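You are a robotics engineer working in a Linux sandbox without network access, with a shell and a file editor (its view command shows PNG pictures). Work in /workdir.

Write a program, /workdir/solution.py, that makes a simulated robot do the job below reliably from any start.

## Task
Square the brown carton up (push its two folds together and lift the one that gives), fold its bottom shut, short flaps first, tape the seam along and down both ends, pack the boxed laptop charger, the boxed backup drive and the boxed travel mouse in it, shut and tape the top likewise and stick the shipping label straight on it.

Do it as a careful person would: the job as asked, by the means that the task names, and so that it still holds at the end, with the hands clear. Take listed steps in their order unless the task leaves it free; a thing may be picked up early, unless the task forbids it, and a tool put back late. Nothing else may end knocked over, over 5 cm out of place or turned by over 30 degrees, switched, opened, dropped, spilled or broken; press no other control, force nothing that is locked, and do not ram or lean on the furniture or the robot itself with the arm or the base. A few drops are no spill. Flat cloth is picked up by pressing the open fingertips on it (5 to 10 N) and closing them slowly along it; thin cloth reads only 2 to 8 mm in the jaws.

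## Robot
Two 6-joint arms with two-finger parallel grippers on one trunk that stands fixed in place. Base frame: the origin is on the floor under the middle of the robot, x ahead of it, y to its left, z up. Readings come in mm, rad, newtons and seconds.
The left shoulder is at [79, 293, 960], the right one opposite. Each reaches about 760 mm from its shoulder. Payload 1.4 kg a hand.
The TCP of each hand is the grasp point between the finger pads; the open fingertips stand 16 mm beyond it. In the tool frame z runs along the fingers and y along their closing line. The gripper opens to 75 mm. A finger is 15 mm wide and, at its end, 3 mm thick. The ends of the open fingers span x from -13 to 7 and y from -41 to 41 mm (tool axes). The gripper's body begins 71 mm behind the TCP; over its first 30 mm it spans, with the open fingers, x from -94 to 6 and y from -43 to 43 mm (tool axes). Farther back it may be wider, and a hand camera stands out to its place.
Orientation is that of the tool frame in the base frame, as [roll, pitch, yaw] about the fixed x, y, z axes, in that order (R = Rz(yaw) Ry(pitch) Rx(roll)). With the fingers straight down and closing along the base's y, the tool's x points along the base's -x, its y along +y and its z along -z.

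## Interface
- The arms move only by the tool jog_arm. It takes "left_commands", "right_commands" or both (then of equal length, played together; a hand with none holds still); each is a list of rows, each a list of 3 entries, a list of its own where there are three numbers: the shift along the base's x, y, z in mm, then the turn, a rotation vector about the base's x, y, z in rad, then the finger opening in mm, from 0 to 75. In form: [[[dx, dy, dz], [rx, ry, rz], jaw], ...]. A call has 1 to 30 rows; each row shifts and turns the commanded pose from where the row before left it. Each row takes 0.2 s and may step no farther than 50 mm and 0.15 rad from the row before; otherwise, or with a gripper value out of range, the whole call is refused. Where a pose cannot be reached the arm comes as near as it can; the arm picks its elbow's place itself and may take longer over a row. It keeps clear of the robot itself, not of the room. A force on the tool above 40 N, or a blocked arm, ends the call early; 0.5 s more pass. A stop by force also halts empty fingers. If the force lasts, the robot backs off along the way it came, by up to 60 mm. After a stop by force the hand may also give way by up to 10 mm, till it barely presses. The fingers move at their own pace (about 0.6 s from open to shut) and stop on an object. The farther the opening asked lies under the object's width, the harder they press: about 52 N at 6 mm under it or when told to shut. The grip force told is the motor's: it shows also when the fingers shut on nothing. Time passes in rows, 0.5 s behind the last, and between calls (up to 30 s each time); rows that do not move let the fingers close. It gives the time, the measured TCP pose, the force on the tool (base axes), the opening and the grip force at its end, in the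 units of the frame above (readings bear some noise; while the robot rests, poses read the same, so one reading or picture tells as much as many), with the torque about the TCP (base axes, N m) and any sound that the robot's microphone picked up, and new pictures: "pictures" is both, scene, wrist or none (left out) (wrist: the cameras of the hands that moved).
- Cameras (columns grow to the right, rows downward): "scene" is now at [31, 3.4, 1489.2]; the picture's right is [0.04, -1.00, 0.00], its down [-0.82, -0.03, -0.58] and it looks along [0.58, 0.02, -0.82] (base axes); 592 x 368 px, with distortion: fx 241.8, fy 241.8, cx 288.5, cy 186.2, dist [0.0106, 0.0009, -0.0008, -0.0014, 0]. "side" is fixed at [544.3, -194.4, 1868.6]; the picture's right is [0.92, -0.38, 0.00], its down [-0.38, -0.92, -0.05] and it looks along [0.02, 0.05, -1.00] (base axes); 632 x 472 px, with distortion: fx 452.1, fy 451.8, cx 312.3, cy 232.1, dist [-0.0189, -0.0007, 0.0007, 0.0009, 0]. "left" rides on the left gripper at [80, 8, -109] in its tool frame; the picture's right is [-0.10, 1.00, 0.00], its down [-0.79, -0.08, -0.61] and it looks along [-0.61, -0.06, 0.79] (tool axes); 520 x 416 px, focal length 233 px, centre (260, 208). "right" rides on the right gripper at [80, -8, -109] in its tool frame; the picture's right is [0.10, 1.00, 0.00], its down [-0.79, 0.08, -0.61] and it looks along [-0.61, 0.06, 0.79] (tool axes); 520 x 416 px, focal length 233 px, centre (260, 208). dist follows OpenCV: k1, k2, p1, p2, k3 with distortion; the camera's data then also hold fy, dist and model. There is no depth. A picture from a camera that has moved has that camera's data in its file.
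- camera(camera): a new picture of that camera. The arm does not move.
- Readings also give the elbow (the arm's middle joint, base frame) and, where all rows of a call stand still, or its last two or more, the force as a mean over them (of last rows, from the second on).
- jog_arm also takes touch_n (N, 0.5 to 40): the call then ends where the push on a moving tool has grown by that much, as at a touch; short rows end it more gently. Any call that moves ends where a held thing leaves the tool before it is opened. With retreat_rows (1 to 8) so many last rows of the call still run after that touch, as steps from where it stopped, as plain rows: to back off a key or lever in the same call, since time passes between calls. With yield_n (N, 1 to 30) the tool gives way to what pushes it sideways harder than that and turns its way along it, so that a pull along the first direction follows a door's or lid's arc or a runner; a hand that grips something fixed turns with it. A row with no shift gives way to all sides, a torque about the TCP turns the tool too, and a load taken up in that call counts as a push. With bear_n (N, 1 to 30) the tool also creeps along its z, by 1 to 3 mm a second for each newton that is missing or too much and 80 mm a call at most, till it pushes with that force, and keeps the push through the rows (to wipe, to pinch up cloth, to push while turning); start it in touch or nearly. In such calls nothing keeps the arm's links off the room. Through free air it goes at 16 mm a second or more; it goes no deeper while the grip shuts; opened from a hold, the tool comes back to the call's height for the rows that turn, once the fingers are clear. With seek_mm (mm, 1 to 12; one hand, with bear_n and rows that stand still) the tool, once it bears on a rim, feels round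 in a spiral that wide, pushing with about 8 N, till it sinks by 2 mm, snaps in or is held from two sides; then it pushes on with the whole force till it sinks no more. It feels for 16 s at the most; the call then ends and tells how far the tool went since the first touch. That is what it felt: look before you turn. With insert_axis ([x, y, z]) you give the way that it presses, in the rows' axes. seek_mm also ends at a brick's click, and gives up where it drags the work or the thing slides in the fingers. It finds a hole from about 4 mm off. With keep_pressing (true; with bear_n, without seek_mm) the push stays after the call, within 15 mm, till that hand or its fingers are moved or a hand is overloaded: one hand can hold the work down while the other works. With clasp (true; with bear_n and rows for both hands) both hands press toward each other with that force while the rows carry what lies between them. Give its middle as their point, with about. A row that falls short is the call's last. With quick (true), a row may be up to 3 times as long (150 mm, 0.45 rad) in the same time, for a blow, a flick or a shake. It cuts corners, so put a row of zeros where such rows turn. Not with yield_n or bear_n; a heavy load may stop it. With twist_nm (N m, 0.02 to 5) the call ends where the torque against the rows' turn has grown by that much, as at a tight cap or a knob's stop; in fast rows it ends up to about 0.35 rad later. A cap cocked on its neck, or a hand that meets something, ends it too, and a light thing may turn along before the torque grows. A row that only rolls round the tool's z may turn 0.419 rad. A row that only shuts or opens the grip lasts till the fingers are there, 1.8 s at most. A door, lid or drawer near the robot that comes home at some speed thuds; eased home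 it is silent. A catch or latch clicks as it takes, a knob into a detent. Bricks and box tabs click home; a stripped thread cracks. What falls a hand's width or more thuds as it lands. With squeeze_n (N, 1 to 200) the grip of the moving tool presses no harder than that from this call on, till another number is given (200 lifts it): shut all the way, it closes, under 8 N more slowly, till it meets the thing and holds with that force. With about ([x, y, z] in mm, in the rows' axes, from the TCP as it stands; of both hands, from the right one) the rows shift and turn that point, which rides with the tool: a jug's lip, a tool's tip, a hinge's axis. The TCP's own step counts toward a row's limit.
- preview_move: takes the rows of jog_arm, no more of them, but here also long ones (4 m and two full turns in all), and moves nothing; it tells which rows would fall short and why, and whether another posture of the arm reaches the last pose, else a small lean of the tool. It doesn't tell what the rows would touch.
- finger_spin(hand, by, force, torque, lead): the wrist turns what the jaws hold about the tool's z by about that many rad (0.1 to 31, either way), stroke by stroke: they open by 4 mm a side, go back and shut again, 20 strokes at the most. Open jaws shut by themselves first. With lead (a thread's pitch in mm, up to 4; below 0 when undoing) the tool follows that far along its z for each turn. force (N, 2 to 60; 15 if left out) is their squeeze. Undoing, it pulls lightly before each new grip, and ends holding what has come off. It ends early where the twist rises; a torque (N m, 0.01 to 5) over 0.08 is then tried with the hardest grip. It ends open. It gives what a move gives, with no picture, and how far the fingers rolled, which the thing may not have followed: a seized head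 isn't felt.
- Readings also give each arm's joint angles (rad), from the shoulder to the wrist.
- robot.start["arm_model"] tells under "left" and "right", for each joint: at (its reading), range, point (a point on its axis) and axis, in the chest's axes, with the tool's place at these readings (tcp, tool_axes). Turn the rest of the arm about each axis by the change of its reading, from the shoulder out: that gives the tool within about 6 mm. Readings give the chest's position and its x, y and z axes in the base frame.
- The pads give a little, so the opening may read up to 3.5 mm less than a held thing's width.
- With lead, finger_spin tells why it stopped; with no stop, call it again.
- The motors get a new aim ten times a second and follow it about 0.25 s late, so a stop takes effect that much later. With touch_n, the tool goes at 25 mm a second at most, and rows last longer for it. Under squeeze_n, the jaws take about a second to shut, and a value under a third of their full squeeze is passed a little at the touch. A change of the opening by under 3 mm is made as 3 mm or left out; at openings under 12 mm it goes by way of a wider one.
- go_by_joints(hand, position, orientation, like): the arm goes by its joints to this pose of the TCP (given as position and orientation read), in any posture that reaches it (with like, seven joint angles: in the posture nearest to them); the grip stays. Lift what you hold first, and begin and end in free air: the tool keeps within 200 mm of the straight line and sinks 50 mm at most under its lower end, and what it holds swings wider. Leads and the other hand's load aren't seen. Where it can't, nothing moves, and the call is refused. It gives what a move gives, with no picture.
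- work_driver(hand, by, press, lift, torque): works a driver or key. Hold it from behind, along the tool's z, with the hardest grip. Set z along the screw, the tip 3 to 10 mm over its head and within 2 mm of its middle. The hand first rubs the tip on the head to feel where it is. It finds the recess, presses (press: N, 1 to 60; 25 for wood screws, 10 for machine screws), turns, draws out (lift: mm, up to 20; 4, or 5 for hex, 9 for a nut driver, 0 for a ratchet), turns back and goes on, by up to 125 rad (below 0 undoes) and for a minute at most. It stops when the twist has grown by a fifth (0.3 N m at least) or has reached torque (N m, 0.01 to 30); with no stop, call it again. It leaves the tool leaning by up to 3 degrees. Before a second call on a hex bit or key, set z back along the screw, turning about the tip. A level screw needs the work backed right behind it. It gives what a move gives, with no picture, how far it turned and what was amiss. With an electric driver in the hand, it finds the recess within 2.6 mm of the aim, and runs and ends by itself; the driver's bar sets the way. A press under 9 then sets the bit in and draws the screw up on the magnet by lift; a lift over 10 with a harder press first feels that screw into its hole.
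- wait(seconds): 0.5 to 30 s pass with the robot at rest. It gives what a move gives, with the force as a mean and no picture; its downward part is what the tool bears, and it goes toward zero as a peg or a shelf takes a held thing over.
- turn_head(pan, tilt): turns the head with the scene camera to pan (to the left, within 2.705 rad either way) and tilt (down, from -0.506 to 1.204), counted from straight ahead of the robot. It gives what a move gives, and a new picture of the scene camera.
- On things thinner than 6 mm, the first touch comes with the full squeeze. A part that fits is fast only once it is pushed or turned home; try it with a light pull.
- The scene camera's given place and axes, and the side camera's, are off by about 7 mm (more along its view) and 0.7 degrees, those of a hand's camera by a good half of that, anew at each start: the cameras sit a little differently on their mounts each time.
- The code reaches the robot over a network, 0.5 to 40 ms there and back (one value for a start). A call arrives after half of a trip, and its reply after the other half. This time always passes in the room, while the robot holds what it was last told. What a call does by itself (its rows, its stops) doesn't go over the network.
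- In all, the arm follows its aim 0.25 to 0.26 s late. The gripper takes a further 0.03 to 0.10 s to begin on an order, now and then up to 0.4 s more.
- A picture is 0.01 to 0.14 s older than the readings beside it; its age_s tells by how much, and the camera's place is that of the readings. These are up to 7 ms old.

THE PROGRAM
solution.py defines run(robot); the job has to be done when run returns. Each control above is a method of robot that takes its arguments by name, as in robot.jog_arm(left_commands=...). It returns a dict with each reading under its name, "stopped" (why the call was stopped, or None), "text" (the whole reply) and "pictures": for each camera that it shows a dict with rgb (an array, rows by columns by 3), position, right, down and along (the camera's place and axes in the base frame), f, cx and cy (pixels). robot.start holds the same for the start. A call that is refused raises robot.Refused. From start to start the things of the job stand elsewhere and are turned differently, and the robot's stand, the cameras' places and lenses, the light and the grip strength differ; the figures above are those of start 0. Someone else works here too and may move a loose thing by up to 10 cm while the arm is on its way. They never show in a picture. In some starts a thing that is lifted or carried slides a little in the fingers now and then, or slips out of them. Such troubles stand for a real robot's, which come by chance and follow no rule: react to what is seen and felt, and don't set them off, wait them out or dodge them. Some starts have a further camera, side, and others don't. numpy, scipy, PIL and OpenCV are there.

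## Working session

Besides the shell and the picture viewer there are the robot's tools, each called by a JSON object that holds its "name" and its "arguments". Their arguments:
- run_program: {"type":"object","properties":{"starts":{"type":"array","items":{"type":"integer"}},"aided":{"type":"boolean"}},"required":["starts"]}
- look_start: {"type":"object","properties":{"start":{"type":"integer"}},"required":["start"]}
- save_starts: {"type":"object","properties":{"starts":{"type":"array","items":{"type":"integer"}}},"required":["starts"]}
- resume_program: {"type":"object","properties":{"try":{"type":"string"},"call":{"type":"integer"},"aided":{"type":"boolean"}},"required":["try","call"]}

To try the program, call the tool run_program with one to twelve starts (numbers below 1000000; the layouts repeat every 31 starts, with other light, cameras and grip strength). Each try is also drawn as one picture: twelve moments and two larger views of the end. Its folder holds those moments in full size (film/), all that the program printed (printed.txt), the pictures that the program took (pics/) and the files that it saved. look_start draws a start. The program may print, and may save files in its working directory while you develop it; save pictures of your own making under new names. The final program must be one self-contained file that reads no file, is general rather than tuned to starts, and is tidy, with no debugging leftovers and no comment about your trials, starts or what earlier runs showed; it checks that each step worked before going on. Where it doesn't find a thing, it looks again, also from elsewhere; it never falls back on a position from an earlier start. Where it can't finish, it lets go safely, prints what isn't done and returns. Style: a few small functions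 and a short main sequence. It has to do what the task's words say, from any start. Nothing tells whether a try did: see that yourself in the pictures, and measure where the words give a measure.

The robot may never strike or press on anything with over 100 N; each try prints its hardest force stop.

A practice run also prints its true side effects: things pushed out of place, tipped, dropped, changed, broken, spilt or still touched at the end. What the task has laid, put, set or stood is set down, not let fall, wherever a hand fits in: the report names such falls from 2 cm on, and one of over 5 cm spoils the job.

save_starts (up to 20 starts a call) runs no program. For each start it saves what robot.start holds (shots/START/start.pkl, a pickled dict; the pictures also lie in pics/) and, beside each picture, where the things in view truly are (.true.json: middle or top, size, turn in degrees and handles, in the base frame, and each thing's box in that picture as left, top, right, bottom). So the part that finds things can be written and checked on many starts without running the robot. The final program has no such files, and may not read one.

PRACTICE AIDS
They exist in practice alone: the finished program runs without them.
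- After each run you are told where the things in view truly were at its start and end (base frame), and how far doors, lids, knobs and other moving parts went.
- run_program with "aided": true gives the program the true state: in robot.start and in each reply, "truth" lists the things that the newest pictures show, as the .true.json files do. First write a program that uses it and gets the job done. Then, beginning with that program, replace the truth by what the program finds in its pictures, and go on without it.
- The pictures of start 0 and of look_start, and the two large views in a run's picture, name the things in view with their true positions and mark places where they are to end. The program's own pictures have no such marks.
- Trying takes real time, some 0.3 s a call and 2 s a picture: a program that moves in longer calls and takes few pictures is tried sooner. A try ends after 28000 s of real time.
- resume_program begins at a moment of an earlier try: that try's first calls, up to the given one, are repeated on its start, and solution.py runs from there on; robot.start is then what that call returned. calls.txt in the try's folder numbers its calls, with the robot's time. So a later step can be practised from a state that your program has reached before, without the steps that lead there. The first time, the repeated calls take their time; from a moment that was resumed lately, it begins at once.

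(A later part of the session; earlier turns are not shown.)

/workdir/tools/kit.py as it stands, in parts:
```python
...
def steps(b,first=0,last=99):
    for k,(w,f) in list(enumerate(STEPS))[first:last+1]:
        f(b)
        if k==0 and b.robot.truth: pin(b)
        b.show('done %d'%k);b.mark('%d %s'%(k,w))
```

```bash
cd /workdir && cat src/10_base.py src/40_arms.py
```

```text
"""Square up a flat carton, shut and tape its bottom, pack it, shut and tape its top, label it.

Lengths are in mm, forces in N, angles in degrees (joint angles and rotation vectors in rad).
"""
import re
from collections import namedtuple
from contextlib import suppress
from functools import cache, partial
from itertools import cycle, groupby, product

import cv2
import numpy as np
from scipy.ndimage import binary_fill_holes
from scipy.spatial.distance import cdist
from scipy.spatial.transform import Rotation

X, Y, Z = np.eye(3)
ZERO = np.zeros(3)
HANDS = ('left', 'right')
CAMERAS = ('scene', *HANDS)
BENCH, ROOM_LEFT = 740.0, 480.0


class Trouble(Exception):
    """A step did not work."""


def succeeds(step, *arguments):
    try:
        step(*arguments)
    except Trouble:
        return False
    return True


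# ---------------------------------------------------------------- geometry

def unit(v):
    return np.asarray(v, float) / np.linalg.norm(v)


def rot(vector):
    return cv2.Rodrigues(np.asarray(vector, float))[0]


def rotvec(matrix):
    return Rotation.from_matrix(matrix).as_rotvec()


def turn(axis, degrees):
    return rot(np.asarray(axis) * np.radians(degrees))


def mix(a, b, degrees):
    """Direction a, swung by an angle toward the perpendicular direction b."""
    return a * np.cos(np.radians(degrees)) + b * np.sin(np.radians(degrees))


def level(heading):
    return mix(X, Y, heading)


def heading_of(v):
    return np.degrees(np.arctan2(v[1], v[0]))


def wrap(degrees, period=360):
    return (degrees + period / 2) % period - period / 2


def on_bench(p, height=0.0):
    return np.array([p[0], p[1], BENCH + height])


def frame(fingers, camera_side):
    """Tool frame with the fingers along one direction and the camera toward another."""
    z = unit(fingers)
    x = unit(camera_side - z * (z @ camera_side))
    return np.column_stack([x, np.cross(z, x), z])


def reaching(heading, slope, roll=0.0):
    """Tool frame whose fingers point along a heading and down by a slope, camera below."""
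    ahead = level(heading)
    return frame(mix(ahead, -Z, slope), mix(-Z, -ahead, slope)) @ turn(Z, roll)


# ---------------------------------------------------------------- the arms' build

JOINT_MIN = np.array([-2.583, -1.536, 0.035, -1.536, 0.035, -2.059])
JOINT_MAX = np.array([3.019, 2.059, 3.054, 1.536, 3.107, 2.059])
JOINT_SWEEP = np.array([450, 300, 300, 250, 200, 100])
STIFFNESS = np.array([330e3, 400e3, 280e3, 14e3, 12e3, 10e3])
LINKS = np.array([[0, 0, 0], [20, 0, 0], [20, 0, 264], [265, 0, 324], [339, 0, 324],
                  [374.3, 0, 324], [505.3, 0, 280.0]])
LINK_WEIGHTS, FLEX = [0, 0, 12, 5, 4.5, 8, 3], 1.05e-6
SIDE = {'left': 1, 'right': -1}
TIP = np.array([-3, 0, 16.0])


def shoulder(hand):
    return np.array([60, 300 * SIDE[hand], 960.0])


def forward(hand, joints):
    """Points on the six joint axes and the TCP, the tool frame, and the axes."""
    side = SIDE[hand]
    points = LINKS + shoulder(hand)
    axes = np.array([-side * Z, Y, Y, Y, side * Z, -side * X])
    tool = np.column_stack([-Z, Y, X])
    for j, angle in enumerate(joints - np.array([0, 0, np.pi / 2, 0, np.pi / 2, 0])):
        step = rot(axes[j] * angle)
        points[j + 1:] = points[j] + (points[j + 1:] - points[j]) @ step.T
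        axes[j + 1:] = axes[j + 1:] @ step.T
        tool = step @ tool
    return points, tool, axes


def inverse(hand, tcp, tool):
    """Joint angles for a pose, and the room (degrees, or mm / 2 of reach) left to the limits."""
    side = SIDE[hand]
    wrist = tcp - tool @ [44, 0, 166.3] - shoulder(hand)
    swing = np.arctan2(wrist[1], wrist[0])
    local = rot(-swing * Z) @ tool
    pitch = np.arctan2(-local[2, 2], local[0, 2])
    pitch += 2 * np.pi * (pitch < -2)
    yaw = np.arcsin(np.clip(local[1, 2], -1, 1))
    out = np.hypot(wrist[0], wrist[1]) - 20 - 74 * np.cos(pitch)
    up = wrist[2] + 74 * np.sin(pitch)
    upper, fore, span = 264, np.hypot(245, 60), np.hypot(out, up)
    bend = np.arccos(np.clip((span ** 2 + upper ** 2 - fore ** 2) / (2 * span * upper), -1, 1))
    lift = np.arctan2(out, up) - bend
    dip = np.arctan2(upper * np.cos(lift) - up, out - upper * np.sin(lift)) + np.arctan2(60, 245)
    rest = (rot(pitch * Y) @ rot(yaw * Z)).T @ local
    joints = np.array([-side * swing, lift, dip - lift + np.pi / 2, pitch - dip,
                       np.pi / 2 + side * yaw, -side * np.arctan2(rest[2, 1], rest[1, 1])])
    room = np.degrees(min((joints - JOINT_MIN).min(), (JOINT_MAX - joints).min()))
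    return joints, min(room, (upper + fore - span) / 2)


def droop(hand, joints):
    """How far the links bend under their own weight, as joint angles."""
    points, _, axes = forward(hand, joints)
    moments = np.cross(points[None] - points[:6, None], -Z) * np.triu([LINK_WEIGHTS] * 6)[..., None]
    return FLEX * (axes * moments.sum(1)).sum(1)


def true_arm(hand, joints, errors):
    """Like forward, for an arm whose errors are six joint offsets and a shift."""
    points, tool, axes = forward(hand, joints + errors[:6] + droop(hand, joints))
    return points + errors[6:9], tool, axes


# ---------------------------------------------------------------- moving the arms

Aim = namedtuple('Aim', 'point tool jaw force at', defaults=(None, ZERO, TIP))
Aim.__doc__ = 'The tool point at goes to point and exerts force there; jaw None leaves the grip.'
Load = namedtuple('Load', 'weight middle bulk', defaults=(0.0, ZERO, ZERO[None]))
Load.__doc__ = 'What a hand holds: its weight, its middle and points that outline it, in the tool frame.'
GIVE, GENTLY = np.r_[[0.28] * 3, [0.03] * 3], {'touch_n': 14}
REST = np.array([0.0, -0.3, 1.35, 0.55, 1.57, 0.0])


def tcp_of(aim):
    return aim.point - aim.tool @ aim.at


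def aim_of(hand, joints):
    points, tool, _ = forward(hand, joints)
    return Aim(points[-1] + tool @ TIP, tool)


def backed(aim, distance, jaw=None):
    return aim._replace(point=aim.point - distance * aim.tool[:, 2], jaw=jaw)


def between(a, b, share):
    start = tcp_of(a) + a.tool @ b.at
    return Aim(start + share * (b.point - start), rot(share * rotvec(b.tool @ a.tool.T)) @ a.tool,
               b.jaw, a.force + share * (b.force - a.force), b.at)


class Bot:
    """The robot, with its arms' errors taken out as far as the pictures have shown them."""

    def __init__(self, robot):
        self.robot, self.reply, self.belief = robot, robot.start, Belief()
        self.belief.set('scene', 0, HEAD_SIGMA)
        self.mounts, self.sent, self.aims, self.bench_colours = {}, {}, {}, {}
        self.jaws, self.heard, self.homes, self.edge = dict.fromkeys(HANDS, 75.0), [], {}, None
        self.loads = dict.fromkeys(HANDS, Load())
        for hand in HANDS:
            self.belief.set(hand, 0, ARM_SIGMA)
            self.take_up(hand)
            self.aims[hand] = self.where(hand)
            (tcp, tool), (eye, axes) = self.sent[hand], camera_pose(robot.start['pictures'][hand])
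            self.mounts[hand] = tool.T @ (eye - tcp), tool.T @ axes

    def take_up(self, hand):
        """Note that the hand's commanded pose is now the measured one."""
        self.sent[hand] = (np.array(self.reply[hand + '_position'], float),
                           Rotation.from_euler('xyz', self.reply[hand + '_orientation']).as_matrix())

    def anchor(self, hand):
        """Command the hand's present goal anew as an absolute pose; it has to be in free air."""
        tcp, tool = self.sent[hand]
        with suppress(self.robot.Refused):
            self.reply = self.robot.go_by_joints(
                hand=hand, position=tcp.tolist(), orientation=Rotation.from_matrix(tool).as_euler('xyz').tolist(),
                like=list(self.reply[hand + '_joint angles']))

    def readings(self, hand):
        return np.delete(self.reply[hand + '_joint angles'], 2)

    def joints(self, hand):
        """The joint readings, less what the links give under load."""
        return self.readings(hand) - GIVE * (inverse(hand, *self.sent[hand])[0] - self.readings(hand))

    def where(self, hand, at=TIP):
        points, tool, _ = true_arm(hand, self.joints(hand), self.belief[hand])
        return Aim(points[-1] + tool @ at, tool, at=at)

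    def gap(self, hand):
        return self.reply[hand + '_finger_gap']

    def force(self, hand):
        return np.array(self.reply.get(hand + '_mean force', self.reply[hand + '_contact_force']))

    def shifted(self, hand, shift=ZERO, **changes):
        return self.aims[hand]._replace(point=self.aims[hand].point + shift, **{'jaw': None, **changes})

    def command(self, hand, aim):
        """The joint command that brings the true tool to the aim, bearing its force and load."""
        errors = self.belief[hand]
        joints = inverse(hand, tcp_of(aim) - errors[6:9], aim.tool)[0]
        points, _, axes = forward(hand, joints)
        weight, middle, _ = self.loads[hand]
        moments = (np.cross(aim.point - points[:6], aim.force)
                   + np.cross(tcp_of(aim) + aim.tool @ middle - points[:6], weight * Z))
        bearing = (1 + GIVE) * (axes * moments).sum(1) / STIFFNESS
        return joints - errors[:6] - droop(hand, joints) + bearing

    def move(self, speed=25, swing=0.11, hold=1, options={}, **paths):
        """Move the named hands in step, on straight lines through an aim or a list of aims."""
        paths = {hand: path if isinstance(path, list) else [path] for hand, path in paths.items()}
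        stages = []
        for goals in zip(*paths.values()):
            legs = [(hand, self.aims[hand], goal) for hand, goal in zip(paths, goals)]
            count = int(max(max(np.linalg.norm(b.point - between(a, b, 0).point) / speed,
                                np.linalg.norm(rotvec(b.tool @ a.tool.T)) / swing,
                                np.linalg.norm(b.force - a.force) / 4) for _, a, b in legs) + 0.999) or 1
            stages += [{hand: (self.command(hand, between(a, b, (k + 1) / count)), b.jaw) for hand, a, b in legs}
                       for k in range(count)]
            self.aims.update(zip(paths, goals))
        self.play(stages, hold, **options)

    def arrive(self, hand, aim, speed=10):
        """Move to an aim, and lead the command on by what the joints' friction has left; gives that lead."""
        self.move(speed, options=GENTLY, **{hand: aim})
        lead = np.clip(0.8 * (aim.point - self.where(hand, aim.at).point), -8, 8)
        if np.linalg.norm(lead) > 2:
            self.move(options=GENTLY, **{hand: self.shifted(hand, lead)})
        return lead

    def follow(self, hand, aims):
        """Push through some aims, leading the command on where the hand lags sideways; gives its last miss."""
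        lead = ZERO
        for aim in aims:
            self.move(10, **{hand: aim._replace(point=aim.point + lead)})
            miss = self.where(hand, aim.at).point - aim.point
            lead = np.clip(lead - 0.6 * miss * [1, 1, 0], -12, 12)
        return miss

    def travel(self, hold=1, **goals):
        """Move the named hands through free air by their joints, to aims or joint angles."""
        legs = {}
        for hand, goal in goals.items():
            goal = goal if isinstance(goal, Aim) else aim_of(hand, goal)
            legs[hand] = inverse(hand, *self.sent[hand])[0], self.command(hand, goal), goal.jaw
            self.aims[hand] = goal
        count = int(max(abs(b - a) @ [9, 6, 6, 5, 5, 4] for a, b, _ in legs.values()) * 0.8) + 2
        shares = (1 - np.cos(np.pi * np.arange(1, count + 1) / count)) / 4 + np.arange(1, count + 1) / count / 2
        self.play([{hand: (a + share * (b - a), jaw) for hand, (a, b, jaw) in legs.items()} for share in shares], hold)

    def grip(self, hand, jaw, squeeze=200):
        self.move(hold=3 if squeeze == 200 else 7, options={'squeeze_n': squeeze}, **{hand: self.shifted(hand, jaw=jaw)})
        return self.gap(hand)

    def rows_to(self, stage):
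        """The rows that lead each hand on to a joint command and an opening."""
        changes = {}
        for hand, (joints, jaw) in stage.items():
            points, tool, _ = forward(hand, np.clip(joints, JOINT_MIN + [0, 0, 0.15, 0, 0, 0] + 0.005, JOINT_MAX - 0.005))
            changes[hand] = points[-1] - self.sent[hand][0], rotvec(tool @ self.sent[hand][1].T)
            self.sent[hand] = points[-1], tool
            self.jaws[hand] = self.jaws[hand] if jaw is None else float(jaw)
        parts = int(max(max(np.linalg.norm(shift) / 49, np.linalg.norm(spin) / 0.147)
                        for shift, spin in changes.values())) + 1
        return [{hand: [(shift / parts).tolist(), (spin / parts).tolist(), self.jaws[hand]]
                 for hand, (shift, spin) in changes.items()}] * parts

    def play(self, stages, hold, **options):
        """Send stages of joint commands; a call that is cut short is a trouble, unless open jaws only lost touch."""
        rows = [(k, row) for k, stage in enumerate(stages + stages[-1:] * hold) for row in self.rows_to(stage)]
        for first in range(0, len(rows), 30):
            commands = {hand + '_commands': [row[hand] for _, row in rows[first:first + 30]] for hand in stages[0]}
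            self.reply = self.robot.jog_arm(pictures='none', **options, **commands)
            self.heard += re.findall(r'\w+', ' '.join(re.findall(r'heard: (.*)', self.reply['text'])))
            stop = self.reply['stopped'] or 'a pose is out of reach' * ('out of reach' in self.reply['text'])
            if stop:
                halted = HANDS if self.reply['stopped'] else stages[0]
                for hand in halted:
                    self.take_up(hand)
                lost = re.search(r'row (\d+) \((\w+) hand\): the held thing left', stop)
                if lost and self.jaws[lost[2]] > 0:
                    self.note('harmless', stop)
                    kept = {hand: (self.command(hand, self.aims[hand]), None) for hand in halted}
                    done = min(rows[first + int(lost[1]) - 1][0], len(stages) - 1)
                    return self.play([kept | stage for stage in stages[done:]], hold, **options)
                self.aims |= {hand: self.where(hand) for hand in halted}
                raise Trouble(stop)

    def snap(self, camera):
        picture = self.robot.camera(camera=camera)['pictures'][camera]
        if camera == 'scene':
            view = View(camera, picture)
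        else:
            view = View(camera, picture, self.joints(camera), self.mounts[camera])
        view.place(self.belief)
        for hand in set(HANDS) - {camera}:
            view.hide(balls(hand, self.where(hand), self.gap(hand))[0], RADII)
        if camera in self.bench_colours:
            view.classify(self.bench_colours[camera])
        return view
```

```bash
cd /workdir && tools/sol <<'EOF'
steps(b)
EOF
cat src/45_plan.py src/50_survey.py src/30_things.py
```

```text
# ---------------------------------------------------------------- keeping clear

HAND_BALLS = np.array(
    [[x, side * y, 16 - 87 * t, 3 + 2 * t, side] for t in np.linspace(0.15, 1, 6) for side in (1, -1)
     for x in np.linspace(-9 - 81 * t, 3, 2 + int(4 * t)) for y in {2 + 3 * t, min(27 * t, 20)}]
    + [[x, y, z, 10, 0] for x in range(-84, 0, 20) for y in (-33, 0, 33) for z in (-81, -93)]
    + [[x, y, -72, 2, 0] for x in (-93, 5) for y in range(-42, 43, 21)]
    + [[x, 58 * side, -88, 10, -side] for x in (-84, -60) for side in (1, -1)]
    + [[-44, 0, z, 31, 0] for z in (-115, -140, -166)]
    + [[x, 0, -126, 6, 0] for x in range(0, 61, 15)] + [[86, 0, -124, 17, 0]], float)
RADII = np.r_[HAND_BALLS[:, 3], [28] * 2, [38, 42], [36] * 12]
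BERTHS = np.r_[np.maximum(HAND_BALLS[:, 3] + 4, 1.65 * HAND_BALLS[:, 3] - 1), 36, 36, 50, 46, 46, 46, 50, 56, 70, 90, 112,
               112, 90, 80, 80, 80]
FROM_TIP = np.r_[np.clip((TIP[2] - HAND_BALLS[:, 2]) / 100, 0.15, 1), [1] * 16]
FURNITURE = [(Z[None], BENCH, True), (-Y[None], -ROOM_LEFT, False),
             (*faces(slab('dark', np.array([40, 0, 770]), 138 * X, 448 * Y, 96 * Z)), False),
             (*faces(slab('dark', np.array([10, 0, 860]), 70 * X, 70 * Y, 700 * Z)), False)]


def balls(hand, aim, jaw):
    """Centres of balls that fill the hand and the arm, and the room to the joints' limits."""
    joints, room = inverse(hand, tcp_of(aim), aim.tool)
    points, _, axes = forward(hand, joints)
    local = HAND_BALLS[:, :3] + HAND_BALLS[:, 4:] * jaw / 2 * Y
    motor = points[4] + 0.19 * (points[3] - points[4]) + np.outer([52, 76], SIDE[hand] * axes[4])
    return np.vstack([tcp_of(aim) + local @ aim.tool.T, motor, np.linspace(points[4], points[3], 2),
                      np.linspace(points[3], points[2], 7), np.linspace(points[2], points[1], 5)]), room


def obstacles(bot, ignore=(), touched=()):
    """The faces of the things' solids, and whether the fingertips are meant to touch them."""
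    return [(*faces(solid), name in touched) for name in bot.belief.shapes if name not in ('mat', *ignore)
            for solid in bot.belief.solids(name)]


def gap_round(centres, walls, other):
    """The least clearance of an arm's balls from obstacles and from the other arm's balls."""
    gaps = []
    for normals, offsets, touched in walls + FURNITURE:
        gap = (centres @ normals.T - offsets).max(1) - RADII
        gaps.append((gap + 2) / FROM_TIP if touched else gap)
    if other is not None:
        gaps.append((cdist(centres, other[0]) - BERTHS).min(1) - BERTHS)
    return np.min(gaps)


def ease(hand, aim, jaw, walls, other=None):
    """How freely the hand stands there: the least of its clearance (mm) and its joints' room."""
    centres, room = balls(hand, aim, jaw)
    return min(2 * room, gap_round(centres, walls, other))


def clearance(points, walls):
    return min((points @ normals.T - offsets).max(1).min() for normals, offsets, _ in walls)


def other_hand(hand):
    return HANDS[hand == 'left']


def best_of(options, scores, enough=np.inf):
    """The option whose least score is the highest, or the first that has enough; and that score."""
    best, highest = None, -np.inf
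    for option in options:
        least = enough
        for score in scores(option):
            least = min(least, score)
            if least <= highest:
                break
        else:
            best, highest = option, least
        if highest >= enough:
            break
    return best, highest


def choose(bot, hand, plans, scenes, beside=(None,), enough=25, needed=-8):
    """The plan (a list of aims) whose tightest aim is the easiest; earlier plans win ties.

    scenes are the obstacles, and beside the other hand's aims, at each step of a plan.
    """
    mate = other_hand(hand)
    others = [aim and balls(mate, aim, bot.jaws[mate] if aim.jaw is None else aim.jaw) for aim in beside]

    def eases(plan):
        jaw = bot.jaws[hand]
        yield from (2 * inverse(hand, tcp_of(aim), aim.tool)[1] for aim in plan)
        for aim, walls, other in zip(plan, cycle(scenes), cycle(others)):
            jaw = jaw if aim.jaw is None else aim.jaw
            yield ease(hand, aim, jaw, walls, other)
    best, least = best_of(plans, eases, enough)
    bot.note('ease', hand, round(least), describe(best[0].tool))
    if least < needed:
        raise Trouble(f'the {hand} hand finds no room')
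    return best


TOOLS = [reaching(heading, slope, roll) for slope in (60, 70, 50, 80, 40, 30, 20)
         for heading in range(-140, 141, 20) for roll in range(-180, 180, 30)]


def ways_between(hand, start, end):
    """Lists of joint angles to pass between two postures, the shortest first."""
    def above(joints):
        points, tool, _ = forward(hand, joints)
        lifted = [inverse(hand, points[-1] + up * Z - back * tool[:, 2], tool)[0]
                  for up, back in ((80, 0), (50, 60), (150, 30), (0, 60))]
        return [[], *([np.clip(q, JOINT_MIN + 0.05, JOINT_MAX - 0.05)] for q in lifted)]
    middles = [[], [(start + end) / 2 + [0, -0.3, -0.1, 0.2, 0, 0]], [(start + end) / 4 + REST / 2], [REST],
               [np.r_[q[0], REST[1:3], q[3:]] for q in (start, end)]]
    return sorted((a + b + c for a, b, c in product(above(start), middles, above(end))), key=len)


def go(bot, hand, goal):
    """Travel through free air to an aim or to joint angles, by the simplest way that is clear."""
    goal = goal if isinstance(goal, Aim) else aim_of(hand, goal)
    start, end = bot.joints(hand), inverse(hand, tcp_of(goal), goal.tool)[0]
    walls, mate, jaw = obstacles(bot), other_hand(hand), bot.jaws[hand] if goal.jaw is None else goal.jaw
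    other = balls(mate, bot.where(mate), bot.jaws[mate])

    def free(joints):
        aim = aim_of(hand, joints)
        return min(gap_round(balls(hand, aim, jaw)[0], walls, other),
                   clearance(tcp_of(aim) + bot.loads[hand].bulk @ aim.tool.T, walls + FURNITURE))
    ends = [(joints, free(joints)) for joints in (start, end)]

    @cache
    def spare(a, b):
        stops = np.linspace(a, b, int(abs(np.subtract(a, b)) @ JOINT_SWEEP / 25) + 3)[1:]
        return min(free(q) - min(20, *(gap + abs(q - there) @ JOINT_SWEEP / 12 for there, gap in ends)) for q in stops)

    def spares(way):
        stops = [tuple(q) for q in (start, *way, end)]
        return map(spare, stops, stops[1:])
    best, least = best_of(ways_between(hand, start, end), spares, -2)
    if least < -2: bot.note('way', hand, len(best), round(least), [round(gap) for _, gap in ends])  # DEV
    for joints in best:
        bot.travel(hold=0, **{hand: joints})
    bot.travel(**{hand: goal})
    if np.linalg.norm(bot.where(hand, goal.at).point - goal.point) > 14:
        bot.note('ANCHOR', hand, bot.where(hand, goal.at).point - goal.point)
        bot.anchor(hand)


def pointing_at(hand, target, distance):
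    """Aims from which the hand's camera has the target in the free half of its picture."""
    straight = heading_of(target - shoulder(hand))
    for slope in (55, 45, 65, 35):
        for heading in straight - SIDE[hand] * np.array([25, 10, 40, -5]):
            tool = reaching(heading, slope)
            yield [Aim(target - tool @ [10, 0, distance], tool, 75)]


# ---------------------------------------------------------------- finding things

LOOKOUTS = {
    'left': [[-0.03, 0.17, 2.35, -0.34, 1.0, -1.58], [0.64, 0.64, 1.41, 0.59, 0.81, -1.64],
             [0.65, 1.04, 0.84, 0.46, 1.23, 0.03], [1.21, 0.63, 1.3, 1.11, 2.16, -1.3],
             [0.98, 1.06, 0.77, 0.91, 2.31, -1.88], [1.0, 1.0, 0.81, 1.01, 2.31, 1.01],
             [0.66, 0.42, 1.81, 0.23, 1.72, 1.69], [0.4, -0.5, 2.54, 0.35, 1.58, 0.11],
             [0.03, 0.64, 1.8, 1.19, 0.57, 1.04]],
    'right': [[0.24, 0.37, 1.76, 0.7, 1.55, 0.54], [0.57, 1.12, 0.78, 1.3, 0.82, 0.99],
              [0.09, 0.38, 1.93, 0.4, 0.84, 1.42], [0.79, 0.51, 1.96, -0.41, 2.04, 1.45],
              [-0.49, -0.04, 2.5, -0.18, 1.44, 0.9], [-0.36, -0.24, 2.64, 0.09, 0.91, -0.82],
              [0.2, 0.77, 1.14, 1.11, 0.85, -1.86], [-0.37, 0.2, 1.89, 1.07, 1.54, -1.78],
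              [0.94, 0.85, 1.26, 0.44, 2.17, -1.37]]}


def look_around(bot):
    """Pictures from the head, and from each hand in postures that span its joints."""
    bot.travel(left=REST, right=REST)
    views = [bot.snap('scene')]
    for hand in HANDS:
        for joints in LOOKOUTS[hand]:
            bot.travel(hold=2, **{hand: np.array(joints)})
            views.append(bot.snap(hand))
        bot.travel(**{hand: REST})
    return views


SOUGHT = {
    'mat': (mat_shape, range(-45, 45, 3)),
    'carton': (flat_shape, range(-150, 30, 3)),
    'gun': (gun_shape, range(-180, 180, 6)),
    'feeder': (feeder_shape, range(-174, 0, 6)),
    **{name: (partial(item_shape, name), range(0, 180, 6)) for name in ITEMS}}


def find(bot, views, name, least=0.35):
    """Search the pictures for a thing, and believe it to be where it shows best; tells whether it does show."""
    pose, score = search(views, *SOUGHT[name])
    bot.note('find', name, pose, round(score, 2))
    if score > least:
        bot.belief.set(name, pose, [10, 10, 6], SOUGHT[name][0])
    return score > least


def front_edge(view):
    """The inward normal and the offset of the bench's front edge."""
    grid = bench_grid(0, 5)[18:80, 80:210]
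    votes = sum(view.sample(view.masks[colour], grid) for colour in ('bench', 'mat', 'card')).ravel() - 0.5
    options = []
    for heading in range(-60, 61):
        depths = grid.reshape(-1, 3) @ level(heading)
        order = np.argsort(-depths)
        sums = np.cumsum(votes[order])
        options.append((sums.max(), heading, depths[order][sums.argmax()]))
    _, heading, offset = max(options)
    return level(heading), offset + 9


def inboard(bot, pose, margin):
    """The pose, moved ahead if need be to lie a margin behind the bench's edge."""
    normal, offset = bot.edge
    return pose + max(0, offset + margin - on_bench(pose) @ normal) / normal[0] * X


def survey(bot):
    views = look_around(bot)
    for camera in CAMERAS:
        bot.bench_colours[camera] = np.median([v.bench_colour() for v in views if v.camera == camera], 0)
    for view in views:
        view.classify(bot.bench_colours[view.camera])
    if not any([find(bot, views[:1], name, 0.1) for name in ('mat', 'carton')]):
        raise Trouble('the bench is not in sight')
    refine(bot.belief, views, (32, 24, 16, 10, 6), rough=True)
    missing = [name for name in SOUGHT if name not in bot.belief.slots and not find(bot, views, name)]
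    refine(bot.belief, views, (12, 8, 6, 4, 4))
    bot.edge = front_edge(views[0])
    bot.note('edge', round(heading_of(bot.edge[0])), round(bot.edge[1]), 'errs', bot.errs())
    for name in missing:
        seek(bot, name)


def seek(bot, name, hands=HANDS):
    """Look for a loose thing from the head, and from the free hands over one part of the bench after another."""
    near = on_bench(bot.belief[name] if name in bot.belief.slots else bot.where(hands[0]).point)
    spots = [near] + [on_bench((480, y)) for y in (-500, -170, 160)]
    for hand in hands:
        go(bot, hand, REST)
        bot.anchor(hand)
    views = [bot.snap('scene')]
    for spot in spots:
        hand = min(hands, key=lambda hand: np.linalg.norm(spot - shoulder(hand)))
        if succeeds(look_at, bot, hand, spot):
            views.append(bot.snap(hand))
            go(bot, hand, REST)
        if find(bot, views, name):
            refine(bot.belief, views, (14, 9, 6, 4), ['mat', name])
            return
    raise Trouble(f'the {name} is not to be found')


def look_at(bot, hand, target):
    go(bot, hand, choose(bot, hand, pointing_at(hand, target, 260), [obstacles(bot)], [bot.where(other_hand(hand))])[0])


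def watch(bot, name, target, slack):
    """Look at a thing that may have moved by about slack, from the head and both hands."""
    bot.belief.loosen(name, slack)
    for hand in HANDS:
        go(bot, hand, REST)
    views = [bot.snap('scene')]
    for hand in HANDS:
        look_at(bot, hand, target)
    bot.move(hold=1, **{hand: bot.shifted(hand) for hand in HANDS})
    views += [bot.snap(hand) for hand in HANDS]
    refine(bot.belief, views, (40, 28, 20, 14), [name], rough=True)
    return refine(bot.belief, views, (10, 6, 4, 4), ['mat', name])[name]


def glance(bot, cameras, name, slack, reaches=(16, 10, 6, 4)):
    """Correct the belief by pictures from where the hands are."""
    bot.belief.loosen(name, slack)
    return refine(bot.belief, [bot.snap(camera) for camera in cameras], reaches)[name]


def confirm(bot, name, hand):
    """Make sure that a loose thing is still where it was, and correct the belief."""
    views, before = [bot.snap(camera) for camera in ('scene', hand)], bot.belief[name]
    pose, score = search(views, *SOUGHT[name], before)
    bot.note('confirm', name, round(score, 2), before, pose)
    if score < 0.25 or np.hypot(*(pose - before)[:2]) > 18 or abs(wrap(pose[2] - before[2], 180)) > 14:
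        raise Trouble(f'the {name} has been moved')
    bot.belief.loosen(name, [4, 4, 3])
    refine(bot.belief, views, (14, 9, 6, 4))


def let_go(bot, hand):
    """Lower what the hand holds till it rests, open the fingers, and draw back."""
    bot.aims[hand] = bot.where(hand)
    if bot.loads[hand].weight and bot.gap(hand) > 8:
        for _ in range(40):
            if (not succeeds(partial(bot.move, 5, **{hand: bot.shifted(hand, -15 * Z)}))
                    or bot.where(hand).point[2] > bot.aims[hand].point[2] + 14):
                break
    bot.loads[hand], bot.aims[hand] = Load(), bot.where(hand)
    if bot.aims[hand].point[2] < BENCH + 300:
        succeeds(bot.grip, hand, min(75, bot.gap(hand) + 15))
        succeeds(partial(bot.move, 15, **{hand: slid_off(bot.shifted(hand, 15 * Z))}))


def persist(bot, name, hands, step, *arguments, tries=4):
    """Do a step with a loose thing; after a trouble let go, look for the thing, and try again."""
    for _ in range(tries - 1):
        try:
            return step(bot, *arguments)
        except Trouble as trouble:
            bot.note('RETRY', name, trouble)
            for hand in hands:
                let_go(bot, hand)
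            seek(bot, name, hands)
    return step(bot, *arguments)


# ---------------------------------------------------------------- the things' shapes

ITEMS = {'charger': ('blue', 120, 55, 34), 'drive': ('green', 100, 52, 24), 'mouse': ('orange', 95, 56, 36)}
LONG, SHORT, FLAP, BOARD = 210.0, 150.0, 76.0, 3.5
WALL = 91.0
UPSIDE_DOWN, UPRIGHT = WALL + FLAP, WALL + BOARD


def placed(pose):
    """Origin on the bench and the two level axes of a pose [x, y, turn, ...]."""
    return on_bench(pose), level(pose[2]), level(pose[2] + 90)


def mat_shape(pose):
    origin, u, v = placed(pose)
    return [slab('mat', origin, 179.7 * u, 179.7 * v, 0.1 * Z)]


def item_shape(name, pose):
    colour, length, width, height = ITEMS[name]
    origin, u, v = placed(pose)
    return [slab(colour, origin, (length - 0.7) / 2 * u, (width - 0.7) / 2 * v, (height - 0.5) * Z)]


def creases(pose):
    """The four creases of the lying carton [x, y, turn, opening]: the low fold first, the high third."""
    origin, u, _ = placed(pose)
    low, up = origin - LONG / 2 * u + BOARD * Z, SHORT * mix(u, Z, pose[3])
    return [low, low + LONG * u, low + LONG * u + up, low + up]


def tube_shape(pose):
    """The carton lying on a long wall; its bottom flaps point toward -v."""
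    v, corners, solids = placed(pose)[2], creases(pose), []
    for k, (a, b) in enumerate(zip(corners, corners[1:] + corners[:1])):
        along, half = unit(b - a), WALL / 2 - 4 * (k % 2)
        skin = BOARD * np.cross(v, along)
        solids.append(slab('card', (a + b) / 2, (b - a) / 2, half * v, skin))
        solids.append(slab('card', (a + b) / 2, (b - a) / 2 - 3 * along, (half + FLAP) * v, skin))
    return solids


def flat_shape(pose):
    return tube_shape([*pose[:3], 2])


def hinges(rim, pose):
    """Middle, half length and inward direction of the upper hinges of the standing carton.

    The pose is [x, y, turn, skew, then the four flaps' angles]; turn is the heading of its
    left end, and the hinges come in the order left, right, near, far.
    """
    middle, along, across = on_bench(pose, rim), level(pose[2]), level(pose[2] - 90 + pose[3])
    ends = [(middle + side * (LONG + BOARD) / 2 * along - 4 * Z, SHORT / 2 * across, side * np.cross(across, Z))
            for side in (1, -1)]
    return ends + [(middle - side * (SHORT + BOARD) / 2 * across, LONG / 2 * along, side * np.cross(along, Z))
                   for side in (1, -1)]


def box_shape(rim, pose):
    solids = []
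    for (middle, half, inward), angle in zip(hinges(rim, pose), pose[4:]):
        drop, flap = (middle[2] - BENCH) / 2 * Z, FLAP / 2 * mix(Z, inward, angle)
        skin = BOARD * mix(-inward, Z, angle)
        solids.append(slab('card', middle - drop + BOARD / 2 * inward, half, drop, -BOARD * inward))
        solids.append(slab('card', middle + flap - skin / 2, half - 3 * unit(half), flap, skin))
    return solids


def gun_shape(pose):
    """The tape gun on its side, about the roll's middle; u runs from the handle to the roller."""
    origin, u, v = placed(pose)
    ring = np.array([mix(u, v, angle) for angle in range(0, 360, 20)])
    return [prism('orange', origin + 4 * Z + 54 * ring, 50 * Z), prism('red', origin + 53 * Z + 38.3 * ring, 2 * Z),
            slab('red', origin - 127 * u - 26.5 * v + 14 * Z, 64 * u, 10.5 * v, 30 * Z)]


def feeder_shape(pose):
    """The label feeder and the label on it, about the label's middle; u runs across the label."""
    origin, u, v = placed(pose)
    return [slab('dark', origin + 26 * v, 60 * u, 59 * v, 74 * Z),
            slab('white', origin + 75 * Z, 38.5 * u, 57.5 * v, 0.1 * Z)]
```

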